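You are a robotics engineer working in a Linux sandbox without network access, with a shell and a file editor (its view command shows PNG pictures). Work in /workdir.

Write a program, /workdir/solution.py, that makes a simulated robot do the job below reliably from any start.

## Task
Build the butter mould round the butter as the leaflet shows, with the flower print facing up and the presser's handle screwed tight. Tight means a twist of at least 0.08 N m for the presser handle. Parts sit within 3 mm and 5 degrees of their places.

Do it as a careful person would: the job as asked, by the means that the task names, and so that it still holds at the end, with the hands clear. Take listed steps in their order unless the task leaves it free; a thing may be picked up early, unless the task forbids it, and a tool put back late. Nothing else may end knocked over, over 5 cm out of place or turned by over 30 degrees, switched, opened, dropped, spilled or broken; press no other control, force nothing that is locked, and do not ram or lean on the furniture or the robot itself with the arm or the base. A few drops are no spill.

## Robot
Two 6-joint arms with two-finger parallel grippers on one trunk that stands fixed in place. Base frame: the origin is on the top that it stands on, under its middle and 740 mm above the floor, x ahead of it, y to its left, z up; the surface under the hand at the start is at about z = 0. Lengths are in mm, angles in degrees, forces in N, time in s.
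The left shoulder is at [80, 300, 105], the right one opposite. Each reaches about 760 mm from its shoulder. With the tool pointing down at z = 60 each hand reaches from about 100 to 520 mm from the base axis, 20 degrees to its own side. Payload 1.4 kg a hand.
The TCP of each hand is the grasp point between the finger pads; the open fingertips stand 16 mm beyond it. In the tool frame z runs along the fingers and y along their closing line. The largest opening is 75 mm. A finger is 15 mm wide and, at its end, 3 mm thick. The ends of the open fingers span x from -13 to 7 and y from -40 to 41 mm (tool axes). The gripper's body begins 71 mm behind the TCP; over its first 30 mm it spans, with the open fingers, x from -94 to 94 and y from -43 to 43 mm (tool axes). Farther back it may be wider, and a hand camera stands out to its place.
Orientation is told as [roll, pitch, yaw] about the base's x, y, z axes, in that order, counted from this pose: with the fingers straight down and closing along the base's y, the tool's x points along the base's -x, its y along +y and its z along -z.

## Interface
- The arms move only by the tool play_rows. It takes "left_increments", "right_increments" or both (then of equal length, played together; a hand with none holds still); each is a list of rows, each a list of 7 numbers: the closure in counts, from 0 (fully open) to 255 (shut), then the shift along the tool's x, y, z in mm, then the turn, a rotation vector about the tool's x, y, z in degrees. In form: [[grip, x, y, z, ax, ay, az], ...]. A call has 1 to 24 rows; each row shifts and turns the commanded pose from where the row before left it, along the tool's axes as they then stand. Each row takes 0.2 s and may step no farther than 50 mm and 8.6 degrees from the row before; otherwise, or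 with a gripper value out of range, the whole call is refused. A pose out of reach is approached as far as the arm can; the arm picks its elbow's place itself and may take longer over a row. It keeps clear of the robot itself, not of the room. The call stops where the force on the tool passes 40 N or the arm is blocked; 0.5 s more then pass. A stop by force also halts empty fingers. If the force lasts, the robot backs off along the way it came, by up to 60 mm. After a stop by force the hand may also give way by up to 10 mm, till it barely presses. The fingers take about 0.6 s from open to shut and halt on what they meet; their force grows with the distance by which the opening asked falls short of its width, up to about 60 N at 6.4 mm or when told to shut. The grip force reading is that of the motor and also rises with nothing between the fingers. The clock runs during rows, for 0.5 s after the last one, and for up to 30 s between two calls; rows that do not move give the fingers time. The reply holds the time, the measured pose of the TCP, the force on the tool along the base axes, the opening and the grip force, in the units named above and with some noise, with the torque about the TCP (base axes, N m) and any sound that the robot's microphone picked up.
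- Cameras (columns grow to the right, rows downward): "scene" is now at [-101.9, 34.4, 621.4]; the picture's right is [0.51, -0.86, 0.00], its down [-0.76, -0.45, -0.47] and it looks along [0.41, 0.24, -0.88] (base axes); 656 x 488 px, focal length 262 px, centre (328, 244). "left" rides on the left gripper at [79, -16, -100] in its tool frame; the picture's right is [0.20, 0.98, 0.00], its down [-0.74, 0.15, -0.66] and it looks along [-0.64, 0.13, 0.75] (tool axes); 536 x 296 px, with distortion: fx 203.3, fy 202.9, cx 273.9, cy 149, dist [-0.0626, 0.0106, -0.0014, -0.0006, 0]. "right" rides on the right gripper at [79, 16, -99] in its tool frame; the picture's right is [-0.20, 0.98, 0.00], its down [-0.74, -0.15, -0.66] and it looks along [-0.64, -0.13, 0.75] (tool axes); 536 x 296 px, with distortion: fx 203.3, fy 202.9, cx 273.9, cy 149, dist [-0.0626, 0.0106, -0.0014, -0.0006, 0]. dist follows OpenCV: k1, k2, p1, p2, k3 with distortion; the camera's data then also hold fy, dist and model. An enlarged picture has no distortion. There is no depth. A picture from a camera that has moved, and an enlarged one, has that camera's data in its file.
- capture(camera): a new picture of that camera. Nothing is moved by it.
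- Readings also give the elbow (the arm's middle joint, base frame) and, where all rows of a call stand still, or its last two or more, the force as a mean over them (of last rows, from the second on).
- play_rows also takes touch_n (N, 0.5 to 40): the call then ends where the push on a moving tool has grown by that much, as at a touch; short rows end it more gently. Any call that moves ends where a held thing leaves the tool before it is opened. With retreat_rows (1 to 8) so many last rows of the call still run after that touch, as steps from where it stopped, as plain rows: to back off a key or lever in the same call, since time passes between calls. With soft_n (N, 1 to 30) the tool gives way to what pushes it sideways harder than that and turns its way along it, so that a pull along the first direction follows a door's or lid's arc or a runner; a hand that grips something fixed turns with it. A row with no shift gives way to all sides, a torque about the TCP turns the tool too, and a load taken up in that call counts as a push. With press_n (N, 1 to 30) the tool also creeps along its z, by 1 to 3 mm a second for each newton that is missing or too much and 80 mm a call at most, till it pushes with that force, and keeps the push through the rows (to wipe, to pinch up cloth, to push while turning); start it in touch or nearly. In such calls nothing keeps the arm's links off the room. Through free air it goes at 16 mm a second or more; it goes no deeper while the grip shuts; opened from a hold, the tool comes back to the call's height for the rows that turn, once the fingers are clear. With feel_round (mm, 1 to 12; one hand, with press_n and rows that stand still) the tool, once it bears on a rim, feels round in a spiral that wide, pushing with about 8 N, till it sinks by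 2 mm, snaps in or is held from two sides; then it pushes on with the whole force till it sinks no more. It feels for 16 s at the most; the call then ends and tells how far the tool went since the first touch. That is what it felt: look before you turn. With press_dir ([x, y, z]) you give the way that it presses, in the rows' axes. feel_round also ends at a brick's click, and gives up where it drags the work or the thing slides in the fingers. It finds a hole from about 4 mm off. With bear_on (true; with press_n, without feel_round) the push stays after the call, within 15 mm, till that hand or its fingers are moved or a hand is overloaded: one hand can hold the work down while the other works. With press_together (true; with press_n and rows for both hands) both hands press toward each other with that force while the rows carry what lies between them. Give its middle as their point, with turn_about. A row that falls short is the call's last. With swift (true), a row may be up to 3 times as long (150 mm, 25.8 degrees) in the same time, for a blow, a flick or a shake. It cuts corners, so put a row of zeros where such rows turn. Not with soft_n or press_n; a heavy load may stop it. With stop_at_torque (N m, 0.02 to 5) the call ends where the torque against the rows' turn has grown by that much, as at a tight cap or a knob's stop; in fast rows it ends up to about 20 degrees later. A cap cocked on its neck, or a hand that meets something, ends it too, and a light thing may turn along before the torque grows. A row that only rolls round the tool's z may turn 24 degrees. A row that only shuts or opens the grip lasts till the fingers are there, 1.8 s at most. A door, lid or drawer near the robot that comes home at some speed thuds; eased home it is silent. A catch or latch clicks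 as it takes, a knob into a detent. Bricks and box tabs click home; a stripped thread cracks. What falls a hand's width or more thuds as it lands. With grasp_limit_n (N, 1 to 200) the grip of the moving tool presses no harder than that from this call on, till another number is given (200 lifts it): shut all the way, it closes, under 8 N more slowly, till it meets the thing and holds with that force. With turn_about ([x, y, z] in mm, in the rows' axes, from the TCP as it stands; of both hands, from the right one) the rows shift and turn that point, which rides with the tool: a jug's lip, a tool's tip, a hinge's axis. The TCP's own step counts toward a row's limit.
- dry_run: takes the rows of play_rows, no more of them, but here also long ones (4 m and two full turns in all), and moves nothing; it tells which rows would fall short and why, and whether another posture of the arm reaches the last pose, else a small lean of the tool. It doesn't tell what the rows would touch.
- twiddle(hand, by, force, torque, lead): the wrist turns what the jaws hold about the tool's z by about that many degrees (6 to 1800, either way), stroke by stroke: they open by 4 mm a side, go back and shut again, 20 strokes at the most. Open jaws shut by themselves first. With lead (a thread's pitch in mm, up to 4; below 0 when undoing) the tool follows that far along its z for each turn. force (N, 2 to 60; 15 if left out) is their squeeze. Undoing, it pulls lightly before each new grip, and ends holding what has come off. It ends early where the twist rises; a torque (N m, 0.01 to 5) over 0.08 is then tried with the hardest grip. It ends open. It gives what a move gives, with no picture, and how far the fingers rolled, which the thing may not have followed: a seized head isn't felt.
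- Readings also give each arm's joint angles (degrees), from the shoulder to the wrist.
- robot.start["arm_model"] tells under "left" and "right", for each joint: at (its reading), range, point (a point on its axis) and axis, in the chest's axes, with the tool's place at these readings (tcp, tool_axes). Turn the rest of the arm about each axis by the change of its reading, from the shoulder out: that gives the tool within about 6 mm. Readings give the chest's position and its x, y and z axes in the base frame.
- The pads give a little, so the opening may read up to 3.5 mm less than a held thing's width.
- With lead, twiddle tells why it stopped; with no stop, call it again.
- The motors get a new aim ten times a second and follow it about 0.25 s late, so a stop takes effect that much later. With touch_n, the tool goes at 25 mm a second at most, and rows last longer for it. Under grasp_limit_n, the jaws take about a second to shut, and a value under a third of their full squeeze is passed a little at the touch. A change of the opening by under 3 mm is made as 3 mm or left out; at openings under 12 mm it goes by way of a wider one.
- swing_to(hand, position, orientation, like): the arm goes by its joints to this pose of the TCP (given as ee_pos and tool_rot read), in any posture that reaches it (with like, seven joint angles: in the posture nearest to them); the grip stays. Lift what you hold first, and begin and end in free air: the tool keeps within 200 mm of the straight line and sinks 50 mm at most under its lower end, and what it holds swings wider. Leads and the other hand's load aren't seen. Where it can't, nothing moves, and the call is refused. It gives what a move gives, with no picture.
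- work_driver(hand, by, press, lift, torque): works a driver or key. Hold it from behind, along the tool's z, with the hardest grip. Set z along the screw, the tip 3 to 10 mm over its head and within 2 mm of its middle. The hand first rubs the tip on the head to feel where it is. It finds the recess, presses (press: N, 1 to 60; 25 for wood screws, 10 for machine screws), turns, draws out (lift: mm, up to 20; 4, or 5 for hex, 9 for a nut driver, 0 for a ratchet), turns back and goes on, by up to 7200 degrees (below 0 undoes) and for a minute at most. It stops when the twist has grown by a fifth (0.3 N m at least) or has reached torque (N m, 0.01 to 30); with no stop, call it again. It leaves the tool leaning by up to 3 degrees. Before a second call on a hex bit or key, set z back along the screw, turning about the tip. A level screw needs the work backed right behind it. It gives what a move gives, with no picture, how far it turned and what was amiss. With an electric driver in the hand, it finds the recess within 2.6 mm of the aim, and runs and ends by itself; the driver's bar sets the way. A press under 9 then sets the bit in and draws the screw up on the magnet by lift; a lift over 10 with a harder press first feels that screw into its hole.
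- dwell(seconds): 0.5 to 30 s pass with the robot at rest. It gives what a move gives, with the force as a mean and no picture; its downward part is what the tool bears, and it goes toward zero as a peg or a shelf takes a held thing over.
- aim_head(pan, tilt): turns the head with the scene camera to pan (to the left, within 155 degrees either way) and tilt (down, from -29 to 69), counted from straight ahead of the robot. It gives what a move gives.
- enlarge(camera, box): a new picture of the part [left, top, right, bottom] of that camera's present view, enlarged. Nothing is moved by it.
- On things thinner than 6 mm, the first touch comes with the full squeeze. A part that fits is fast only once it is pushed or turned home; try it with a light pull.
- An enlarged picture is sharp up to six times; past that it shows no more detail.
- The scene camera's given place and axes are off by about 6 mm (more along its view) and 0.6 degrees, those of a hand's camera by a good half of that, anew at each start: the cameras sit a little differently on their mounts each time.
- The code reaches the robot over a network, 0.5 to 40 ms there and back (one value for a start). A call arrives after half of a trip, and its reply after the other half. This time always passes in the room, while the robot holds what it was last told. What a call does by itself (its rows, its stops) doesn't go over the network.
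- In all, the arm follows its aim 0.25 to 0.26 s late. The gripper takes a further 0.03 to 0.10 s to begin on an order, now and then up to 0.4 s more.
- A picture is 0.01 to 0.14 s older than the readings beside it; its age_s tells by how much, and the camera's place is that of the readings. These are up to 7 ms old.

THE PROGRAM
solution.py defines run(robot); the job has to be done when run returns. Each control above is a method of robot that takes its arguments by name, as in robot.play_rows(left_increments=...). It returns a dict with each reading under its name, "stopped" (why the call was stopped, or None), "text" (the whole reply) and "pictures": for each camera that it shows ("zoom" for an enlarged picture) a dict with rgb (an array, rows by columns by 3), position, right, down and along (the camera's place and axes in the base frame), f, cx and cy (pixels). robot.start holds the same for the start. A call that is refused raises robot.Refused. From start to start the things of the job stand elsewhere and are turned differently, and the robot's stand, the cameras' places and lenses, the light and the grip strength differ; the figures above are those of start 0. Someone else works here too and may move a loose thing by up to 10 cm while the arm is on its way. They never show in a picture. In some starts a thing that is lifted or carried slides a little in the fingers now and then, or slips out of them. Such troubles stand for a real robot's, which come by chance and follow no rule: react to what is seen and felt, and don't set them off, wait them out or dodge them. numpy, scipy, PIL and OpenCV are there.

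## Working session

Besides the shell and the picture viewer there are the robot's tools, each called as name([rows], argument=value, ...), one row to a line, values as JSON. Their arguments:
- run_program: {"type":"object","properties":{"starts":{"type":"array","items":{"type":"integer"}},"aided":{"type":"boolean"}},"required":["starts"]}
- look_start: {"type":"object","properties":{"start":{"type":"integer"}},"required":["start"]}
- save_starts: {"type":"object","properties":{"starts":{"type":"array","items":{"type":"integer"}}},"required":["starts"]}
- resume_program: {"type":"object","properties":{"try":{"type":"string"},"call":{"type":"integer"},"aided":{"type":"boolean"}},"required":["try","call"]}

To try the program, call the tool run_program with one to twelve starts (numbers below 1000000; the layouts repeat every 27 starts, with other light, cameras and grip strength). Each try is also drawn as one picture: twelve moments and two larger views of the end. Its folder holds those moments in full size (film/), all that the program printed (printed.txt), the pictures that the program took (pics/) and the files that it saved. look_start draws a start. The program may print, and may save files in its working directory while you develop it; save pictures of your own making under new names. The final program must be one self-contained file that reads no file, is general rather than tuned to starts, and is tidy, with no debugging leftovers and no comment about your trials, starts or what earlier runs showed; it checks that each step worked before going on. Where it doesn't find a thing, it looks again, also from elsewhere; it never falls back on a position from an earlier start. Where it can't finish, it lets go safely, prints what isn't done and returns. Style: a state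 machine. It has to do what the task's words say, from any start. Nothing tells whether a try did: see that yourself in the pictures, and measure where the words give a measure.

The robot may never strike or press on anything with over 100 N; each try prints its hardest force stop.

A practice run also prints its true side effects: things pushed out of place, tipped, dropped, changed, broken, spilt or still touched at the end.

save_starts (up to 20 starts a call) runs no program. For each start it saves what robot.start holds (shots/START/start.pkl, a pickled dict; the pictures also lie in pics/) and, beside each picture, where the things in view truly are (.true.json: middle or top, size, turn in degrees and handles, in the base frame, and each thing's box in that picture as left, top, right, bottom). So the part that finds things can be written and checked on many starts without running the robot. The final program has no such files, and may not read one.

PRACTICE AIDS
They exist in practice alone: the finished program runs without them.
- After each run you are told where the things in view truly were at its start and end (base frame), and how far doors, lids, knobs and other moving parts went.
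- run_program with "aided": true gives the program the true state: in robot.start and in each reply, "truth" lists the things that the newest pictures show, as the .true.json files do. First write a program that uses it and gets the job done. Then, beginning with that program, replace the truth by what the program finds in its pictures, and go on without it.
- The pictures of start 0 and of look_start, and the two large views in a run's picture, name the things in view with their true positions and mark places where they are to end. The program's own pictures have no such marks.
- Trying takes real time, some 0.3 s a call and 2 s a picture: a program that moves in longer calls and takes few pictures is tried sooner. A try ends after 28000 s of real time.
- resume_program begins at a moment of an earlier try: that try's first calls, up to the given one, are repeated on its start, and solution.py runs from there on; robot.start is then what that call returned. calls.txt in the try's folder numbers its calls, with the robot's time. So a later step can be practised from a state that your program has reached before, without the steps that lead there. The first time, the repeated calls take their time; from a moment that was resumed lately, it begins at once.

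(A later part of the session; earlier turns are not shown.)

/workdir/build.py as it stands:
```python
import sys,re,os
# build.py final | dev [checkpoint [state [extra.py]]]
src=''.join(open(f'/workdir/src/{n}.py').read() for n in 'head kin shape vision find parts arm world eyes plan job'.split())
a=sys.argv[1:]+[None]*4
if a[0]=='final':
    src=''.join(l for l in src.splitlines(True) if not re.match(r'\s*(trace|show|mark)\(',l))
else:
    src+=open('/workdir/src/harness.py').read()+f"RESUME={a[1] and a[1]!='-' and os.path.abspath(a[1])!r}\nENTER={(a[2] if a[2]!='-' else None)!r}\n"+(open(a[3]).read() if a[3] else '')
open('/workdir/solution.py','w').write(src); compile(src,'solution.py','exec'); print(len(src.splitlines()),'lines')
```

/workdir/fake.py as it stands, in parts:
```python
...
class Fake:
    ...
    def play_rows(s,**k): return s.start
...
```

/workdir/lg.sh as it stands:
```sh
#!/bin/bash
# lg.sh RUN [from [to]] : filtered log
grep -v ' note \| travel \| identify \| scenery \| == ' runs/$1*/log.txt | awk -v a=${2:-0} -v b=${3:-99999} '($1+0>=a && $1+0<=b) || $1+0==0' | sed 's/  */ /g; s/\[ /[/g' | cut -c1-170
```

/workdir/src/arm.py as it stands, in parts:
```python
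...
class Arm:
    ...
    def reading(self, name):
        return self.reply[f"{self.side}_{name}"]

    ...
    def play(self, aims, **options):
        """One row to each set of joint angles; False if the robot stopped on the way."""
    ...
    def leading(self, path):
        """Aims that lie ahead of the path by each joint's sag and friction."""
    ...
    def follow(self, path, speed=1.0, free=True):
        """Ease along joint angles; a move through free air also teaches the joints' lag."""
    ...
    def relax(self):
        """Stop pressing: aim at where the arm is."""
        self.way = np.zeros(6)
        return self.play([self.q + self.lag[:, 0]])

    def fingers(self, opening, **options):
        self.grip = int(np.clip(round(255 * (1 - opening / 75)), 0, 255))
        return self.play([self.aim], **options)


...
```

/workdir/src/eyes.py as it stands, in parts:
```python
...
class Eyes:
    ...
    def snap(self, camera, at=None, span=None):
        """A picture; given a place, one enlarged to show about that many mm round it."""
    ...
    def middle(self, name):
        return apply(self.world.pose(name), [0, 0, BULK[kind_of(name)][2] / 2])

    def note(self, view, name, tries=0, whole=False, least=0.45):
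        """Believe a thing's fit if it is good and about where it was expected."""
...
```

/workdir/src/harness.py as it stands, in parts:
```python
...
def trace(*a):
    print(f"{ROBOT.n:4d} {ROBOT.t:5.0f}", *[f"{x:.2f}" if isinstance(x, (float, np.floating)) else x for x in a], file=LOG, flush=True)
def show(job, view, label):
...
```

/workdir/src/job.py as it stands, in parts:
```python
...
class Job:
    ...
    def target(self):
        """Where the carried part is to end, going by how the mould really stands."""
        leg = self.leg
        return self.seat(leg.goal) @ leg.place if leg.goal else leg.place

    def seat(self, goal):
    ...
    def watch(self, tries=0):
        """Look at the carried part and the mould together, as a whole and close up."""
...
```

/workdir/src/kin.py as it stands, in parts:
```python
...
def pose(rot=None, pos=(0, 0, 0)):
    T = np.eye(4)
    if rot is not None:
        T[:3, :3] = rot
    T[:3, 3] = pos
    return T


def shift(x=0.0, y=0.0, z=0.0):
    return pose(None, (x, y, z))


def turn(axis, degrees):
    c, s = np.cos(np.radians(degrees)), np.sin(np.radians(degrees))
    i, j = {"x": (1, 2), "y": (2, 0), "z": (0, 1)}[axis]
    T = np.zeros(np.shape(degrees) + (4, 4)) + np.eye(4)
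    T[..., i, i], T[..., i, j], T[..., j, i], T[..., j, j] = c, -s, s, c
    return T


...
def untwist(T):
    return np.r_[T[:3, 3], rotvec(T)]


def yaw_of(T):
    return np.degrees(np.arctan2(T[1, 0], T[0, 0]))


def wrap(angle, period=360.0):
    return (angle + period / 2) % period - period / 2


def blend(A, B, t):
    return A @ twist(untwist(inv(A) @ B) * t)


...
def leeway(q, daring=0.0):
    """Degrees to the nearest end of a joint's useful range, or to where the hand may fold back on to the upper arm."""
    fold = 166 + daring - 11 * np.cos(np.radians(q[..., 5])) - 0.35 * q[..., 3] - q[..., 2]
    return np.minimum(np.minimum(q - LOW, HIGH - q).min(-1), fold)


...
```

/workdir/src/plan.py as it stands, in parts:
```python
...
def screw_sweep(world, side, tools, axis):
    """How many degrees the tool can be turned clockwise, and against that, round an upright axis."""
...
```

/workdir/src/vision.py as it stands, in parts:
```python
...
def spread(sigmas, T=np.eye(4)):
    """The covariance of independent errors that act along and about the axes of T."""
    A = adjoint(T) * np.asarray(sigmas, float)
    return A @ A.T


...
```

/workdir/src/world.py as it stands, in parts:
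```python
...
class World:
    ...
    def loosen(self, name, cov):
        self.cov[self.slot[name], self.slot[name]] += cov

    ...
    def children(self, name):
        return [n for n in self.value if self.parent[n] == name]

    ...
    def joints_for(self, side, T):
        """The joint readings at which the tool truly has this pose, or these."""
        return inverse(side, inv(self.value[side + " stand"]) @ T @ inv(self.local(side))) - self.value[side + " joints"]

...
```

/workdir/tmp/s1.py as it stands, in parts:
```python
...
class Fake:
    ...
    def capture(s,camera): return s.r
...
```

resume_program(try="015_start0", call=78)

```text
start 0: the program ran to its end; ended at 90 s after 2 calls; force stops 0; side effects: bm butter broken; bm butter is still touched; picture: runs/016_start0/film.png
truly, at the start (base frame, mm): butter mould base middle [431.0, 371.0, 18.0], turned -9.0 degrees; flower print plate middle [83.0, 105.0, 6.0], turned -102.0 degrees; chilled butter block middle [480.0, 195.0, 24.0], turned -103.0 degrees; grooved side board middle [220.0, 466.0, 46.0], turned -122.0 degrees; end board middle [118.0, 475.0, 42.0], turned -32.0 degrees; clamping yoke middle [367.0, 770.0, 21.0], turned 70.0 degrees; grooved side board middle [181.0, 490.0, 46.0], turned -122.0 degrees; end board middle [167.0, 554.0, 42.0], turned -32.0 degrees; clamping yoke middle [242.0, 655.0, 21.0], turned -59.0 degrees; presser plate middle [168.0, -52.0, 15.0], turned 24.0 degrees; presser handle middle [343.0, -37.0, 17.0], turned -58.0 degrees; milk setting bowl middle [538.0, -160.0, 42.0], turned -94.0 degrees; butter saucer middle [311.0, 88.0, 6.0], turned -94.0 degrees; leaflet middle [682.0, 300.0, 133.0], turned -94.0 degrees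; board rack middle [181.0, 490.0, 11.0], turned -122.0 degrees
truly, at the end (base frame, mm): butter mould base middle [431.0, 371.0, 18.0], turned -9.0 degrees; flower print plate middle [431.0, 371.0, 34.0], turned -9.0 degrees; chilled butter block middle [474.0, 197.0, 25.0], turned -103.0 degrees; grooved side board middle [220.0, 466.0, 46.0], turned -122.0 degrees; end board middle [118.0, 475.0, 42.0], turned -32.0 degrees; clamping yoke middle [367.0, 770.0, 21.0], turned 70.0 degrees; grooved side board middle [181.0, 490.0, 46.0], turned -122.0 degrees; end board middle [167.0, 554.0, 42.0], turned -32.0 degrees; clamping yoke middle [242.0, 655.0, 21.0], turned -59.0 degrees; presser plate middle [168.0, -52.0, 15.0], turned 24.0 degrees; presser handle middle [343.0, -37.0, 17.0], turned -58.0 degrees; butter saucer middle [311.0, 88.0, 6.0], turned -94.0 degrees; leaflet middle [682.0, 300.0, 133.0], turned -94.0 degrees; milk setting bowl middle [538.0, -160.0, 42.0], turned -94.0 degrees; board rack middle [181.0, 490.0, 11.0], turned -122.0 degrees
time_s: 87.2
left_ee_pos: [484.4, 189.1, 53.9]
left_tool_rot: [-6.5, -6.4, 77.0]
left_force: [0.0, -0.5, -3.2]
left_torque: [-0.05, -0.02, 0.0]
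left_opening: 41.6
left_finger_force: 13.2
left_joint angles: [11.3, 32.3, 0.0, 78.7, 62.3, 96.1, 87.5]
left_elbow: [218.0, 269.1, 327.8]
right_ee_pos: [-427.1, -783.5, 186.0]
right_tool_rot: [2.2, -66.1, -136.8]
right_force: [2.9, 3.4, 0.1]
right_torque: [-0.05, 0.0, -0.02]
right_opening: 25.4
right_finger_force: 0.1
right_joint angles: [-135.5, 58.9, 0.0, 25.9, 29.1, 89.0, 0.5]
right_elbow: [-115.0, -472.1, 240.9]
left joints allow a turn about the tool's z of: [210.0, -30.0]
chest position: [-0.0, 0.1, 104.9]
chest axes: [[1.0, 0.0, 0.0], [0.0, 1.0, 0.0], [0.0, 0.0, 1.0]]
head pan, tilt: [30.7, 61.7]
41.0 7.6 [0.9, 0.2, -3.6]
41.0 7.0 [0.0, -0.6, -3.5]
```

```bash
cd /workdir; cat > solution.py <<'E'
def run(robot):
    def P(tag,r): print(tag,r["time_s"],r["left_opening"], r["left_finger_force"], r["left_force"][2], r["left_ee_pos"][2], r["stopped"])
    def row(g,z=0): return [g,0,0,z,0,0,0]
    for lim,n in ((2,12),(3,12),(4,12),(3,1),(4,1)):
        print("limit",lim,n)
        P("shut",robot.play_rows(left_increments=[row(255)]*n,grasp_limit_n=lim))
        P("still",robot.play_rows(left_increments=[row(255)]*4))
        P("lift",robot.play_rows(left_increments=[row(255,-4)]*4))
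        P("still",robot.play_rows(left_increments=[row(255)]*4))
        P("down",robot.play_rows(left_increments=[row(255,4)]*4))
        r=robot.play_rows(left_increments=[row(34)]*2)
E
```

```text
(no output)
```

resume_program(try="015_start0", call=76)

```text
start 0: the program ran to its end; ended at 133 s after 30 calls; force stops 0; side effects: bm butter broken; picture: runs/017_start0/film.png
truly, at the start (base frame, mm): butter mould base middle [431.0, 371.0, 18.0], turned -9.0 degrees; flower print plate middle [83.0, 105.0, 6.0], turned -102.0 degrees; chilled butter block middle [480.0, 195.0, 24.0], turned -103.0 degrees; grooved side board middle [220.0, 466.0, 46.0], turned -122.0 degrees; end board middle [118.0, 475.0, 42.0], turned -32.0 degrees; clamping yoke middle [367.0, 770.0, 21.0], turned 70.0 degrees; grooved side board middle [181.0, 490.0, 46.0], turned -122.0 degrees; end board middle [167.0, 554.0, 42.0], turned -32.0 degrees; clamping yoke middle [242.0, 655.0, 21.0], turned -59.0 degrees; presser plate middle [168.0, -52.0, 15.0], turned 24.0 degrees; presser handle middle [343.0, -37.0, 17.0], turned -58.0 degrees; milk setting bowl middle [538.0, -160.0, 42.0], turned -94.0 degrees; butter saucer middle [311.0, 88.0, 6.0], turned -94.0 degrees; leaflet middle [682.0, 300.0, 133.0], turned -94.0 degrees; board rack middle [181.0, 490.0, 11.0], turned -122.0 degrees
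truly, at the end (base frame, mm): butter mould base middle [431.0, 371.0, 18.0], turned -9.0 degrees; flower print plate middle [431.0, 371.0, 34.0], turned -9.0 degrees; chilled butter block middle [477.0, 196.0, 24.0], turned -103.0 degrees; grooved side board middle [220.0, 466.0, 46.0], turned -122.0 degrees; end board middle [118.0, 475.0, 42.0], turned -32.0 degrees; clamping yoke middle [367.0, 770.0, 21.0], turned 70.0 degrees; grooved side board middle [181.0, 490.0, 46.0], turned -122.0 degrees; end board middle [167.0, 554.0, 42.0], turned -32.0 degrees; clamping yoke middle [242.0, 655.0, 21.0], turned -59.0 degrees; presser plate middle [168.0, -52.0, 15.0], turned 24.0 degrees; presser handle middle [343.0, -37.0, 17.0], turned -58.0 degrees; butter saucer middle [311.0, 88.0, 6.0], turned -94.0 degrees; leaflet middle [682.0, 300.0, 133.0], turned -94.0 degrees; milk setting bowl middle [538.0, -160.0, 42.0], turned -94.0 degrees; board rack middle [181.0, 490.0, 11.0], turned -122.0 degrees
limit 2 12
shut 87.5 45.5 3.0 -1.0 37.7 None
still 88.8 45.5 3.3 -0.4 37.7 None
lift 90.1 45.5 2.7 -3.2 42.3 None
still 91.5 45.5 2.9 -2.6 42.3 None
down 92.8 45.5 3.1 1.6 37.6 None
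limit 3 12
shut 98.2 45.2 4.7 0.0 35.6 None
still 99.6 45.2 4.2 0.4 35.6 None
lift 100.9 45.2 3.6 -4.4 38.8 None
still 102.2 45.2 3.9 -2.9 38.8 None
down 103.6 45.2 4.1 0.7 36.1 None
limit 4 12
shut 108.8 44.6 6.5 0.7 34.2 None
still 110.2 44.6 6.3 0.0 34.2 None
lift 111.5 44.6 6.3 -3.4 37.4 None
still 112.8 44.6 6.8 -3.1 37.2 None
down 114.1 44.6 6.9 -2.1 35.6 None
limit 3 1
shut 117.4 44.8 5.3 0.2 35.1 None
still 118.7 44.8 4.8 1.0 35.1 None
lift 120.0 44.8 5.7 -2.6 38.2 None
still 121.4 44.8 5.4 -3.3 38.2 None
down 122.7 44.8 5.5 -0.3 35.3 None
limit 4 1
shut 125.8 43.9 10.8 0.6 34.5 None
still 127.6 41.4 7.1 1.9 35.5 None
lift 128.9 41.4 7.0 -3.5 37.0 None
still 130.2 41.4 7.0 -4.0 36.9 None
down 131.6 41.4 7.0 2.2 35.3 None
```

```bash
cd /workdir; cat > tmp/xs.py <<'E'
def screw(job):
    world,arm,eyes,leg=job.world,job.arm,job.eyes,job.leg; side=leg.side
    def about(a):
        axis=job.seat("handle")[:3,3]; return shift(*axis)@turn("z",a)@shift(*-axis)
    def P(tag): trace(tag,"F",arm.reading("force"),"T",arm.reading("torque"),"open",arm.reading("opening"),arm.reading("finger_force"),"lag",arm.aim-arm.q)
    def stroke(tool,**kw):
        onward,_=screw_sweep(world,side,tool,job.seat("handle")[:3,3])
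        path=world.joints_for(side,about(-np.arange(5,onward+1,5.0))@tool)
        y0=yaw_of(world.pose(side))
        for part in np.array_split(path,2):
            arm.play(arm.leading(part),**kw); P(f"stroke {onward} {wrap(yaw_of(world.pose(side))-y0):.0f}")
    P("start")
    stroke(job.target()@shift(z=6)@inv(world.value["handle"]))
    job.watch()
    arm.relax(); arm.fingers(52)
    world.put("handle",shift(z=15+9),spread([.3,.3,3,1,1,0]),"presser")
    for k in range(16):
        h=world.value["handle"][2,3]-15
        cands=[g for g in GRIPS["handle"] if 0.7<-g.T[2,2]]
        tools=job.seat("handle")@shift(z=h)@turn("z",np.arange(0,360,10.))[:,None]@np.array([g.T for g in cands])
        onward,_=screw_sweep(world,side,tools,job.seat("handle")[:3,3])
        score=np.where(leeway(world.joints_for(side,tools))>4,onward+200*(-tools[...,2,2]),0)
        i=np.unravel_index(score.argmax(),score.shape); tool=tools[i]
        now=world.pose(side); d=wrap(yaw_of(tool)-yaw_of(now))
        trace("regrip",k,"h",h,"lean",np.degrees(np.arccos(-tool[2,2])),onward[i],d)
        path=[about(a)@blend(now,about(-d)@tool,t) for a,t in zip(np.linspace(0,d,12),np.linspace(0,1,12))]
        arm.follow(world.joints_for(side,np.array(path))[1:],0.8)
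        for span in (None,75):
            view=eyes.snap(side,span and eyes.middle("handle")-15*UP,span)
            for n in ["base",*world.children("base")]: eyes.note(view,n)
            world.loosen("handle",spread([0,0,1,0,0,0])); eyes.note(view,"handle",1)
            show(job,view,"screw")
        trace("handle",untwist(world.value["handle"]))
        tool=job.seat("handle")@shift(z=world.value["handle"][2,3]-15)@turn("z",10.*i[0])@cands[i[1]].T
        arm.follow([world.joints_for(side,tool)],0.1)
        arm.grip=255; arm.play([arm.aim]*4,grasp_limit_n=10); P("grip")
        stroke(shift(z=-2)@tool)
        arm.relax(); arm.fingers(52)
Job.screw=screw
E
ls runs/015_start9/ck | tail -3; python3 build.py dev runs/015_start9/ck/0420.pkl - tmp/xs.py
```

```text
0410.pkl
0419.pkl
0420.pkl
1788 lines
```

resume_program(try="015_start9", call=420)

```text
start 9: the program ran to its end; ended at 785 s after 150 calls; force stops 0; side effects: none; picture: runs/018_start9/film.png
truly, at the start (base frame, mm): butter mould base middle [420.0, -217.0, 18.0], turned -89.0 degrees; flower print plate middle [280.0, -700.0, 6.0], turned 57.0 degrees; chilled butter block middle [233.0, -198.0, 24.0], turned -69.0 degrees; grooved side board middle [200.0, 59.0, 46.0], turned -52.0 degrees; end board middle [156.0, -35.0, 42.0], turned 38.0 degrees; clamping yoke middle [418.0, 142.0, 21.0], turned -174.0 degrees; grooved side board middle [163.0, 31.0, 46.0], turned -52.0 degrees; end board middle [98.0, 40.0, 42.0], turned 38.0 degrees; clamping yoke middle [316.0, 124.0, 21.0], turned -6.0 degrees; presser plate middle [177.0, -556.0, 15.0], turned -69.0 degrees; presser handle middle [390.0, -689.0, 17.0], turned 26.0 degrees; butter saucer middle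 [346.0, -479.0, 6.0], turned -87.0 degrees; leaflet middle [649.0, -256.0, 133.0], turned -98.0 degrees; cream crock middle [567.0, 253.0, 97.0], turned -87.0 degrees; board rack middle [163.0, 31.0, 11.0], turned -52.0 degrees
truly, at the end (base frame, mm): butter mould base middle [420.0, -217.0, 18.0], turned -89.0 degrees; chilled butter block middle [420.0, -214.0, 64.0], turned 91.0 degrees; grooved side board middle [452.0, -217.0, 58.0], turned -89.0 degrees; end board middle [419.0, -155.0, 62.0], turned -90.0 degrees; clamping yoke middle [419.0, -134.0, 87.0], turned 91.0 degrees; grooved side board middle [388.0, -217.0, 58.0], turned 91.0 degrees; end board middle [421.0, -279.0, 62.0], turned -90.0 degrees; clamping yoke middle [421.0, -300.0, 87.0], turned -89.0 degrees; presser plate middle [420.0, -216.0, 103.0], turned -91.0 degrees; presser handle middle [420.0, -216.0, 130.0], turned 14.0 degrees; leaflet middle [649.0, -256.0, 133.0], turned -98.0 degrees; butter saucer middle [346.0, -479.0, 6.0], turned -87.0 degrees; board rack middle [163.0, 30.0, 11.0], turned -52.0 degrees
```

```bash
cd /workdir; ./lg.sh 018_start9 | cut -c1-150 | grep -v 'watch' | awk 'NR<62'
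```

```text
 420 0 start F [3.5, 0.3, 2.9] T [-0.05, 0.06, 0.02] open 34.00 54.80 lag [0.62 -0.68 0.46 -0.6 -0.41 0.48]
 421 499 stroke 120 -59 F [0.4, -0.3, -0.2] T [0.02, -0.02, 0.09] open 34.00 54.90 lag [0.28 -0.57 0.41 0.19 -0.41 1.11]
 422 502 stroke 120 -119 F [-0.2, -1.1, -0.5] T [0.03, 0.01, 0.08] open 34.00 55.00 lag [0.21 -0.73 0.49 0.02 -0.48 0.99]
 426 505 regrip 0 h 9.00 lean 5.08 120 93.98
 429 509 handle [0.03 -0.4 23.84 0.39 0.08 0. ]
 431 515 grip F [2.4, 0.6, 1.2] T [0.02, 0.04, -0.02] open 34.90 9.70 lag [0.58 -0.56 0.18 -0.41 -0.32 -0.15]
 432 518 stroke 120 -59 F [4.9, 1.5, 4.5] T [-0.05, 0.08, 0.08] open 34.90 9.90 lag [-0.02 -0.54 0.79 -0.52 -0.41 0.77]
 433 520 stroke 120 -119 F [0.0, 0.6, -0.3] T [-0.02, 0.02, 0.07] open 34.90 10.20 lag [0.45 -0.46 0.42 0.2 -0.29 0.9 ]
 435 522 regrip 1 h 8.84 lean 5.00 120 119.09
 438 527 handle [-0.01 -0.6 22.86 0.62 -0.01 -0. ]
 440 532 grip F [1.6, -0.5, 1.1] T [0.01, 0.01, 0.0] open 35.30 11.90 lag [0.85 -0.41 -0.16 0.03 0.1 0.2 ]
 441 535 stroke 120 -59 F [6.1, 1.6, 3.7] T [-0.1, 0.05, 0.04] open 35.30 12.10 lag [0.25 -0.35 0.23 0.04 -0.58 1.08]
 442 538 stroke 120 -119 F [2.5, 0.2, 1.6] T [-0.07, 0.02, 0.05] open 35.30 12.10 lag [0.53 -0.83 0.58 0.02 -0.08 0.98]
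 444 540 regrip 2 h 7.86 lean 4.92 120 108.77
 447 544 handle [0.04 -0.7 21.83 0.78 0.11 0. ]
 449 549 grip F [-0.4, 0.3, -0.1] T [-0.02, -0.03, 0.02] open 35.50 7.30 lag [0.63 0.61 -0.82 0.35 -0.19 0.38]
 450 552 stroke 120 -60 F [5.9, 0.5, 2.0] T [0.06, 0.04, 0.05] open 35.50 6.60 lag [0.07 -0.67 0.03 0.07 -0.11 0.52]
 451 555 stroke 120 -119 F [3.9, 0.5, 0.3] T [-0.02, -0.02, 0.08] open 35.50 6.40 lag [0.69 -1.13 0.48 -0.15 -0.06 1.22]
 453 556 regrip 3 h 6.83 lean 4.90 120 118.83
 456 562 handle [0.01 -0.74 20.98 0.76 0.04 0. ]
 458 566 grip F [2.9, 0.5, 0.1] T [0.02, 0.04, -0.05] open 34.90 11.50 lag [0.29 -0.74 0.23 -0.27 0.17 -0.09]
 459 569 stroke 120 -60 F [3.2, 1.2, 2.0] T [0.0, -0.03, 0.06] open 34.90 11.10 lag [0.1 -0.77 0.52 0.09 -0.32 0.6 ]
 460 572 stroke 120 -120 F [2.1, 0.4, 1.8] T [-0.05, 0.0, 0.04] open 34.90 11.70 lag [0.73 -0.86 0.49 0.18 -0.29 0.75]
 462 574 regrip 4 h 5.98 lean 4.89 120 119.56
 465 579 handle [-0. -0.76 19.63 0.8 0.02 -0. ]
 467 584 grip F [3.8, 1.2, 0.9] T [-0.03, 0.0, 0.0] open 34.70 9.50 lag [0.54 -0.8 0.34 -0.21 -0.07 -0.05]
 468 587 stroke 120 -60 F [1.3, -0.4, 0.5] T [0.0, 0.01, 0.06] open 34.70 9.30 lag [0.13 -0.53 0.04 0.48 -0.42 0.47]
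 469 590 stroke 120 -120 F [0.5, -1.2, -1.1] T [0.04, -0.03, 0.08] open 34.70 9.90 lag [0.47 -0.53 -0.03 0.51 -0.11 0.54]
 471 591 regrip 5 h 4.63 lean 4.88 120 119.42
 474 596 handle [-0.06 -0.74 18.17 0.77 -0.08 -0. ]
 476 601 grip F [0.0, -0.1, -0.3] T [0.01, -0.01, 0.0] open 35.30 12.80 lag [0.55 -0.44 -0.08 -0.23 0.13 -0.09]
 477 604 stroke 120 -60 F [6.1, 1.5, 2.4] T [0.01, 0.0, 0.09] open 35.30 13.20 lag [0.04 -0.4 0.19 0.54 -0.07 0.62]
 478 608 stroke 120 -120 F [3.2, 0.2, 0.5] T [-0.06, 0.02, 0.08] open 35.30 12.40 lag [0.43 -0.76 0.51 0.61 -0.08 0.6 ]
 480 609 regrip 6 h 3.17 lean 4.89 120 119.25
 483 614 handle [-0.03 -0.73 17.35 0.81 -0.09 -0. ]
 485 619 grip F [3.2, -0.4, 0.6] T [0.01, -0.03, 0.02] open 34.90 11.20 lag [0.57 -0.68 0.14 0.21 -0.26 0.33]
 486 622 stroke 120 -59 F [-1.0, 1.8, -0.3] T [-0.05, 0.0, 0.03] open 34.90 11.90 lag [0.09 -0.54 0.19 -0.02 -0.7 0.84]
 487 625 stroke 120 -119 F [3.7, 0.6, 1.1] T [0.01, -0.01, 0.06] open 34.90 11.60 lag [0.31 -0.33 -0.04 0.81 -0.64 0.8 ]
 489 627 regrip 7 h 2.35 lean 4.88 120 119.14
 492 632 handle [-0.02 -0.7 16.14 0.81 -0.14 -0. ]
 494 637 grip F [1.7, -0.6, 0.8] T [-0.02, 0.01, -0.03] open 35.10 6.30 lag [0.62 -0.76 0.4 -0.39 -0.1 0.07]
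 495 640 stroke 120 -60 F [2.3, 0.6, 1.7] T [0.03, 0.04, 0.07] open 35.10 6.70 lag [-0.02 -0.74 0.65 -0.11 -0.16 0.66]
 496 643 stroke 120 -119 F [-0.5, -0.1, -0.4] T [-0.07, -0.03, 0.15] open 35.10 7.20 lag [0.72 -0.48 0.01 0.59 -0.32 1.28]
 498 644 regrip 8 h 1.14 lean 4.89 120 118.74
 501 649 handle [-0.01 -0.74 15.88 0.83 -0.12 -0. ]
 503 654 grip F [2.7, -0.3, 0.4] T [0.01, 0.06, -0.01] open 35.30 6.60 lag [0.77 -1.07 1.15 -1. -0.05 -0.21]
 504 657 stroke 120 -58 F [1.0, 2.3, 2.0] T [-0.05, -0.03, 0.32] open 35.50 11.80 lag [-0. -0.34 0.71 -0.17 -0.6 2.03]
 505 660 stroke 120 -119 F [3.5, 0.4, 1.7] T [-0.09, 0.02, 0.16] open 34.90 10.60 lag [0.36 -0.43 0.59 1.02 -1.06 1.39]
 507 662 regrip 9 h 0.88 lean 4.90 120 118.23
 510 667 handle [-0.02 -0.78 15.75 0.85 -0.1 -0. ]
 512 672 grip F [2.8, 0.0, -0.1] T [-0.03, -0.02, 0.01] open 34.90 10.50 lag [0.7 -1.13 0.65 -0.55 0.17 0.42]
 513 675 stroke 120 -58 F [4.0, 1.0, 1.1] T [0.0, -0.01, 0.21] open 35.50 10.50 lag [0.16 -0.81 0.17 0.44 -0.71 1.79]
 514 678 stroke 120 -119 F [3.8, 0.0, 0.7] T [-0.01, -0.05, 0.11] open 35.30 7.90 lag [0.66 -0.63 0.15 0.57 0.02 1.53]
 516 680 regrip 10 h 0.75 lean 4.92 120 118.75
 519 685 handle [0.03 -0.77 15.82 0.85 -0.03 -0. ]
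 521 690 grip F [0.3, 0.2, 0.0] T [-0.02, -0.03, 0.0] open 34.90 10.30 lag [0.71 -0.48 0.02 -0.29 -0.46 0.39]
 522 693 stroke 120 -58 F [4.5, 3.1, 3.8] T [-0.08, 0.02, 0.23] open 35.30 12.10 lag [0.03 -0.63 0.91 -0.27 -0.67 2.21]
 523 696 stroke 120 -119 F [1.9, -0.8, 1.3] T [-0.01, 0.0, 0.16] open 34.90 10.50 lag [0.48 -0.46 0.68 -0.01 0.06 1.68]
 525 697 regrip 11 h 0.82 lean 4.94 120 118.40
 528 702 handle [0.03 -0.77 15.82 0.85 -0.03 -0. ]
 530 707 grip F [-1.0, -1.5, -0.3] T [-0.02, 0.02, 0.01] open 34.90 11.50 lag [0.64 -0.98 0.47 -0.51 -0.05 -0.04]
```

```bash
cd /workdir; cat > solution.py <<'E'
def run(robot):
    def row(g,a=0): return [g,0,0,0,0,0,a]
    for lim in (10,15,20,30,200):
        robot.play_rows(right_increments=[row(80,-5)]*4)
        r=robot.play_rows(right_increments=[row(255)]*4,grasp_limit_n=lim)
        out=[]
        for k in range(10):
            r=robot.play_rows(right_increments=[row(255,1)]*2); out.append(r["right_torque"][2])
            if "crack" in r["text"] or r["stopped"]: print(r["text"][-200:], r["stopped"])
        print(lim,r["right_finger_force"],out)
        robot.play_rows(right_increments=[row(80)]*2)
E
```

```text
(no output)
```

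resume_program(try="018_start9", call=150)

```text
start 9: the program ran to its end; ended at 266 s after 65 calls; force stops 0; side effects: none; picture: runs/019_start9/film.png
truly, at the start (base frame, mm): butter mould base middle [420.0, -217.0, 18.0], turned -89.0 degrees; flower print plate middle [280.0, -700.0, 6.0], turned 57.0 degrees; chilled butter block middle [233.0, -198.0, 24.0], turned -69.0 degrees; grooved side board middle [200.0, 59.0, 46.0], turned -52.0 degrees; end board middle [156.0, -35.0, 42.0], turned 38.0 degrees; clamping yoke middle [418.0, 142.0, 21.0], turned -174.0 degrees; grooved side board middle [163.0, 31.0, 46.0], turned -52.0 degrees; end board middle [98.0, 40.0, 42.0], turned 38.0 degrees; clamping yoke middle [316.0, 124.0, 21.0], turned -6.0 degrees; presser plate middle [177.0, -556.0, 15.0], turned -69.0 degrees; presser handle middle [390.0, -689.0, 17.0], turned 26.0 degrees; butter saucer middle [346.0, -479.0, 6.0], turned -87.0 degrees; leaflet middle [649.0, -256.0, 133.0], turned -98.0 degrees; cream crock middle [567.0, 253.0, 97.0], turned -87.0 degrees; board rack middle [163.0, 31.0, 11.0], turned -52.0 degrees
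truly, at the end (base frame, mm): butter mould base middle [411.0, -224.0, 18.0], turned -77.0 degrees; chilled butter block middle [409.0, -224.0, 64.0], turned 103.0 degrees; grooved side board middle [443.0, -217.0, 58.0], turned -78.0 degrees; end board middle [156.0, -35.0, 42.0], turned 38.0 degrees; clamping yoke middle [418.0, 142.0, 21.0], turned -174.0 degrees; grooved side board middle [380.0, -231.0, 58.0], turned 103.0 degrees; end board middle [98.0, 39.0, 42.0], turned 38.0 degrees; clamping yoke middle [316.0, 124.0, 21.0], turned -6.0 degrees; presser plate middle [177.0, -556.0, 15.0], turned -69.0 degrees; presser handle middle [390.0, -689.0, 17.0], turned 26.0 degrees; leaflet middle [649.0, -256.0, 133.0], turned -98.0 degrees; butter saucer middle [346.0, -479.0, 6.0], turned -87.0 degrees; milk setting bowl middle [601.0, -697.0, 42.0], turned -87.0 degrees; board rack middle [163.0, 30.0, 11.0], turned -52.0 degrees
10 6.5 [-0.11, -0.24, -0.18, -0.1, -0.11, -0.12, -0.06, -0.06, -0.03, 0.0]
15 9.0 [-0.26, -0.32, -0.24, -0.25, -0.14, -0.16, -0.16, -0.12, -0.07, 0.0]
20 22.3 [-0.37, -0.38, -0.35, -0.32, -0.31, -0.27, -0.26, -0.25, -0.15, 0.08]
30 26.0 [-0.72, -0.58, -0.52, -0.46, -0.39, -0.41, -0.3, -0.23, -0.14, 0.08]
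200 55.1 [-0.18, -0.03, 0.17, 0.29, 0.56, 0.63, 0.82, 0.91, 1.03, 0.97]
```

resume_program(try="018_start9", call=570)

```text
start 9: the program ran to its end; ended at 855 s after 65 calls; force stops 0; side effects: none; picture: runs/020_start9/film.png
truly, at the start (base frame, mm): butter mould base middle [420.0, -217.0, 18.0], turned -89.0 degrees; flower print plate middle [280.0, -700.0, 6.0], turned 57.0 degrees; chilled butter block middle [233.0, -198.0, 24.0], turned -69.0 degrees; grooved side board middle [200.0, 59.0, 46.0], turned -52.0 degrees; end board middle [156.0, -35.0, 42.0], turned 38.0 degrees; clamping yoke middle [418.0, 142.0, 21.0], turned -174.0 degrees; grooved side board middle [163.0, 31.0, 46.0], turned -52.0 degrees; end board middle [98.0, 40.0, 42.0], turned 38.0 degrees; clamping yoke middle [316.0, 124.0, 21.0], turned -6.0 degrees; presser plate middle [177.0, -556.0, 15.0], turned -69.0 degrees; presser handle middle [390.0, -689.0, 17.0], turned 26.0 degrees; butter saucer middle [346.0, -479.0, 6.0], turned -87.0 degrees; leaflet middle [649.0, -256.0, 133.0], turned -98.0 degrees; cream crock middle [567.0, 253.0, 97.0], turned -87.0 degrees; board rack middle [163.0, 31.0, 11.0], turned -52.0 degrees
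truly, at the end (base frame, mm): butter mould base middle [420.0, -217.0, 18.0], turned -89.0 degrees; chilled butter block middle [420.0, -214.0, 64.0], turned 90.0 degrees; grooved side board middle [452.0, -217.0, 58.0], turned -89.0 degrees; end board middle [419.0, -155.0, 62.0], turned -90.0 degrees; clamping yoke middle [419.0, -134.0, 87.0], turned 91.0 degrees; grooved side board middle [388.0, -217.0, 58.0], turned 91.0 degrees; end board middle [420.0, -279.0, 62.0], turned -90.0 degrees; clamping yoke middle [421.0, -300.0, 87.0], turned -89.0 degrees; presser plate middle [420.0, -216.0, 103.0], turned -91.0 degrees; presser handle middle [420.0, -216.0, 130.0], turned 14.0 degrees; leaflet middle [649.0, -256.0, 133.0], turned -98.0 degrees; butter saucer middle [346.0, -479.0, 6.0], turned -87.0 degrees; board rack middle [163.0, 30.0, 11.0], turned -52.0 degrees
10 12.5 [0.07, 0.21, 0.24, 0.31, 0.29, 0.27, 0.23, 0.18, 0.22, 0.2]
15 14.2 [0.11, 0.26, 0.3, 0.3, 0.3, 0.29, 0.25, 0.31, 0.28, 0.24]
20 18.6 [0.13, 0.3, 0.37, 0.41, 0.39, 0.34, 0.47, 0.45, 0.41, 0.37]
30 28.6 [0.11, 0.29, 0.51, 0.6, 0.6, 0.54, 0.51, 0.46, 0.42, 0.36]
200 55.1 [0.06, 0.21, 0.54, 0.76, 0.95, 1.02, 0.98, 0.89, 0.76, 0.6]
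```

```bash
cd /workdir; ./lg.sh 015_start9 58 82 | grep -v allowed; grep 'CHECK' runs/015_start9/log.txt | sed 's/  */ /g'; grep 'note butter' runs/015_start9/log.txt | awk 'NR%12==0' | sed 's/  */ /g' | head -20; grep -h butter shots/9/pics/000_scene.true.json | head -3; ls runs/015_start9 runs/015_start9/film
```

```text
 58 80 LEG butter right butter lean -5.00 [0.87 0. 32.46] 0.36 [417.53 -216.52 39.91]
 67 90 grasp [-0.47 -0.4 0.33 0.09 -0.15 0.07] 44.60 7.00
 74 103 watch True [1.43 0.35 16.23 -0.13 -0.42 -0.02] in hand [-1.51 0.06 0.26 0.05 -0.27 0.12]
 75 105 fk [1.17 0.17 5.79 -0.02 -0.19 -0.31] [0.1 -0.26 0.02 -0.25 1.33 0.21]
 77 105 watch True [0.85 0.29 6.1 0.13 -0.18 -0.23] in hand [-1.53 0.06 0.29 0.07 -0.26 0.11]
 78 107 fk [-0.23 0.41 5.69 -0.07 0.07 -0.23] [0.1 -0.29 0.49 -0.72 1.16 -0.22]
 80 107 watch True [-0.06 0.14 5.75 0.05 0.08 -0.24] in hand [-1.54 0.06 0.32 0.08 -0.24 0.12]
 81 109 pushed [-0.11 0.16 -0.58 0.07 -0.01 -0.29] [-0.8, 0.8, -0.8]
 57 80 CHECK plate True [ 0.67 -0.68 0.8 0.2 -0.09 0.12]
 88 113 CHECK butter True [-0.19 -0.49 0.8 0.11 -0.28 -0.28]
 123 156 CHECK side 2 True [ 0.09 -0.37 0.65 -0.38 0.07 -0.13]
 154 184 CHECK side 1 True [ 0.34 -0.07 0.62 0.2 0.33 -0.11]
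 188 222 CHECK end 1 True [ 0.02 0.08 -0.36 -0.66 -0.03 0.3 ]
 220 256 CHECK end 2 True [ 0.09 0.17 0.96 -0.4 0.78 0.39]
 260 292 CHECK yoke 1 True [-0.31 -0.24 0.14 0.17 -0.09 -0.12]
 300 330 CHECK yoke 2 True [ 0.09 0.49 0.51 -0.05 -0.15 -0.03]
 329 362 CHECK presser True [-0.91 0.66 0.95 0.37 0.02 -0.12]
 356 394 CHECK handle True [ 0.39 -1.86 2.3 -0.15 -1. -0.22]
 394 452 CHECK handle True [-0.74 1.8 -0.76 -0.08 0.12 0.21]
 80 107 note butter 0.72 0.32 40 0.03 [-0. 0.02 -0.01 -0.01 0. -0. ] True
 118 152 note butter 0.92 0.77 31 0.74 [-0.03 -0.05 -0.05 -0.01 0.07 -0.1 ] True
 176 212 note butter 0.98 0.98 37 0.10 [0.05 0.01 0.01 0. 0.02 0. ] True
 215 252 note butter 0.99 0.99 24 0.02 [ 0. 0.01 0.02 0.01 -0.01 0. ] True
 251 285 note butter 0.77 0.26 24 0.07 [ 0. 0.03 0.03 -0. -0. 0. ] True
 288 320 note butter 0.99 0.99 24 0.00 [ 0. 0.01 0.01 0. -0. 0. ] True
 324 357 note butter 0.00 0.00 0 0.00 [0. 0. 0. 0. 0. 0.] False
{"time_s": 0.0, "things": [{"name": "butter mould base", "centre": [420.0, -217.0, 18.0], "size": [260.0, 140.0, 35.0], "yaw": -89.0, "tilt": 0, "foot_top_z": [0.0, 35.0], "box": [279, 170, 369, 227]}, {"name": "flower print plate", "centre": [280.0, -700.0, 6.0], "size": [108.0, 50.0, 12.0], "yaw": 57.0, "tilt": 0, "foot_top_z": [0.0, 12.0], "box": [451, 181, 486, 199]}, {"name": "chilled butter block", "centre": [233.0, -198.0, 24.0], "size": [104.0, 47.0, 48.0], "yaw": -69.0, "tilt": 0, "foot_top_z": [0.0, 48.0], "box": [322, 224, 359, 261]}, {"name": "grooved side board", "centre": [200.0, 59.0, 46.0], "size": [200.0, 12.0, 76.0], "yaw": -52.0, "tilt": 0, "foot_top_z": [8.0, 84.0], "box": [219, 242, 281, 318]}, {"name": "end board", "centre": [156.0, -35.0, 42.0], "size": [11.0, 58.0, 68.0], "yaw": 38.0, "tilt": 0, "foot_top_z": [8.0, 76.0], "box":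 [284, 267, 303, 297]}, {"name": "clamping yoke", "centre": [418.0, 142.0, 21.0], "size": [14.0, 102.0, 42.0], "yaw": -174.0, "tilt": 0, "foot_top_z": [0.0, 42.0], "box": [191, 217, 231, 240]}, {"name": "grooved side board", "centre": [163.0, 31.0, 46.0], "size": [200.0, 12.0, 76.0], "yaw": -52.0, "tilt": 0, "foot_top_z": [8.0, 84.0], "box": [234, 250, 294, 328]}, {"name": "end board", "centre": [98.0, 40.0, 42.0], "size": [11.0, 58.0, 68.0], "yaw": 38.0, "tilt": 0, "foot_top_z": [8.0, 76.0], "box": [259, 298, 282, 328]}, {"name": "clamping yoke", "centre": [316.0, 124.0, 21.0], "size": [14.0, 102.0, 42.0], "yaw": -6.0, "tilt": 0, "foot_top_z": [0.0, 42.0], "box": [202, 245, 244, 264]}, {"name": "presser plate", "centre": [177.0, -556.0, 15.0], "size": [108.0, 50.0, 29.0], "yaw": -69.0, "tilt": 0, "foot_top_z": [0.0, 29.0], "box": [435, 210, 469, 240]}, {"name": "presser handle", "centre": [390.0, -689.0, 17.0], "size": [36.0, 35.0, 51.0], "yaw": 26.0, "tilt": 82, "foot_top_z": [-4.0, 38.0], "box": [441, 160, 455, 175]}, {"name": "butter saucer", "centre": [346.0, -479.0, 6.0], "size": [150.0, 90.0, 12.0], "yaw": -87.0, "tilt": 0, "foot_top_z": [0.0, 12.0], "box": [379, 187, 428, 208]}, {"name": "leaflet", "centre": [649.0, -256.0, 133.0], "size": [420.0, 193.0, 265.0], "yaw": -98.0, "tilt": 0, "foot_top_z": [0.0, 265.0], "box": [233, 67, 372, 181]}, {"name": "cream crock", "centre": [567.0, 253.0, 97.0], "size": [220.0, 214.0, 193.0], "yaw": -87.0, "tilt": 0, "foot_top_z": [0.0, 193.0], "box": [90, 135, 202, 228]}, {"name": "board rack", "centre": [163.0, 31.0, 11.0], "size": [180.0, 132.0, 22.0], "yaw": -52.0, "tilt": 0, "foot_top_z": [0.0, 22.0], "box": [235, 258, 310, 337]}]}
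runs/015_start9:
calls.txt
ck
film
film.png
log.txt
ov
pics
printed.txt
solution.py

runs/015_start9/film:
00_0s.png
01_25s.png
02_50s.png
03_78s.png
04_103s.png
05_131s.png
06_167s.png
07_206s.png
08_257s.png
09_338s.png
10_422s.png
11_496s.png
```

```bash
cd /workdir; cat > solution.py <<'E'
def run(robot):
    for cam in ("right","scene"):
        r=robot.capture(camera=cam)
        t=r["truth"]
        for x in (t["things"] if isinstance(t,dict) else t):
            if "butter b" in x["name"] or "presser" in x["name"] or "base" in x["name"]: print(cam,x)
E
```

```text
(no output)
```

resume_program(try="015_start9", call=420, aided=true)

```text
start 9: the program ran to its end; ended at 496 s after 2 calls; force stops 0; side effects: bm knob is still touched; picture: runs/021_start9/film.png
truly, at the start (base frame, mm): butter mould base middle [420.0, -217.0, 18.0], turned -89.0 degrees; flower print plate middle [280.0, -700.0, 6.0], turned 57.0 degrees; chilled butter block middle [233.0, -198.0, 24.0], turned -69.0 degrees; grooved side board middle [200.0, 59.0, 46.0], turned -52.0 degrees; end board middle [156.0, -35.0, 42.0], turned 38.0 degrees; clamping yoke middle [418.0, 142.0, 21.0], turned -174.0 degrees; grooved side board middle [163.0, 31.0, 46.0], turned -52.0 degrees; end board middle [98.0, 40.0, 42.0], turned 38.0 degrees; clamping yoke middle [316.0, 124.0, 21.0], turned -6.0 degrees; presser plate middle [177.0, -556.0, 15.0], turned -69.0 degrees; presser handle middle [390.0, -689.0, 17.0], turned 26.0 degrees; butter saucer middle [346.0, -479.0, 6.0], turned -87.0 degrees; leaflet middle [649.0, -256.0, 133.0], turned -98.0 degrees; cream crock middle [567.0, 253.0, 97.0], turned -87.0 degrees; board rack middle [163.0,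 31.0, 11.0], turned -52.0 degrees
truly, at the end (base frame, mm): butter mould base middle [420.0, -217.0, 18.0], turned -89.0 degrees; grooved side board middle [452.0, -217.0, 58.0], turned -89.0 degrees; end board middle [419.0, -156.0, 62.0], turned -89.0 degrees; clamping yoke middle [419.0, -134.0, 87.0], turned 91.0 degrees; grooved side board middle [388.0, -218.0, 58.0], turned 91.0 degrees; end board middle [421.0, -279.0, 62.0], turned -89.0 degrees; clamping yoke middle [422.0, -301.0, 87.0], turned -89.0 degrees; presser plate middle [420.0, -219.0, 103.0], turned -88.0 degrees; presser handle middle [420.0, -219.0, 139.0], turned 17.0 degrees; leaflet middle [649.0, -256.0, 133.0], turned -98.0 degrees; butter saucer middle [346.0, -479.0, 6.0], turned -87.0 degrees; board rack middle [163.0, 30.0, 11.0], turned -52.0 degrees
right {'name': 'butter mould base', 'centre': [420.0, -217.0, 18.0], 'size': [260.0, 140.0, 35.0], 'yaw': -89.0, 'tilt': 0, 'foot_top_z': [0.0, 35.0]}
right {'name': 'presser plate', 'centre': [420.0, -219.0, 103.0], 'size': [108.0, 50.0, 29.0], 'yaw': -88.0, 'tilt': 0, 'foot_top_z': [88.0, 117.0]}
right {'name': 'presser handle', 'centre': [420.0, -219.0, 139.0], 'size': [36.0, 35.0, 51.0], 'yaw': 17.0, 'tilt': 0, 'foot_top_z': [113.0, 164.0]}
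scene {'name': 'butter mould base', 'centre': [420.0, -217.0, 18.0], 'size': [260.0, 140.0, 35.0], 'yaw': -89.0, 'tilt': 0, 'foot_top_z': [0.0, 35.0]}
scene {'name': 'presser plate', 'centre': [420.0, -219.0, 103.0], 'size': [108.0, 50.0, 29.0], 'yaw': -88.0, 'tilt': 0, 'foot_top_z': [88.0, 117.0]}
scene {'name': 'presser handle', 'centre': [420.0, -219.0, 139.0], 'size': [36.0, 35.0, 51.0], 'yaw': 17.0, 'tilt': 0, 'foot_top_z': [113.0, 164.0]}
```

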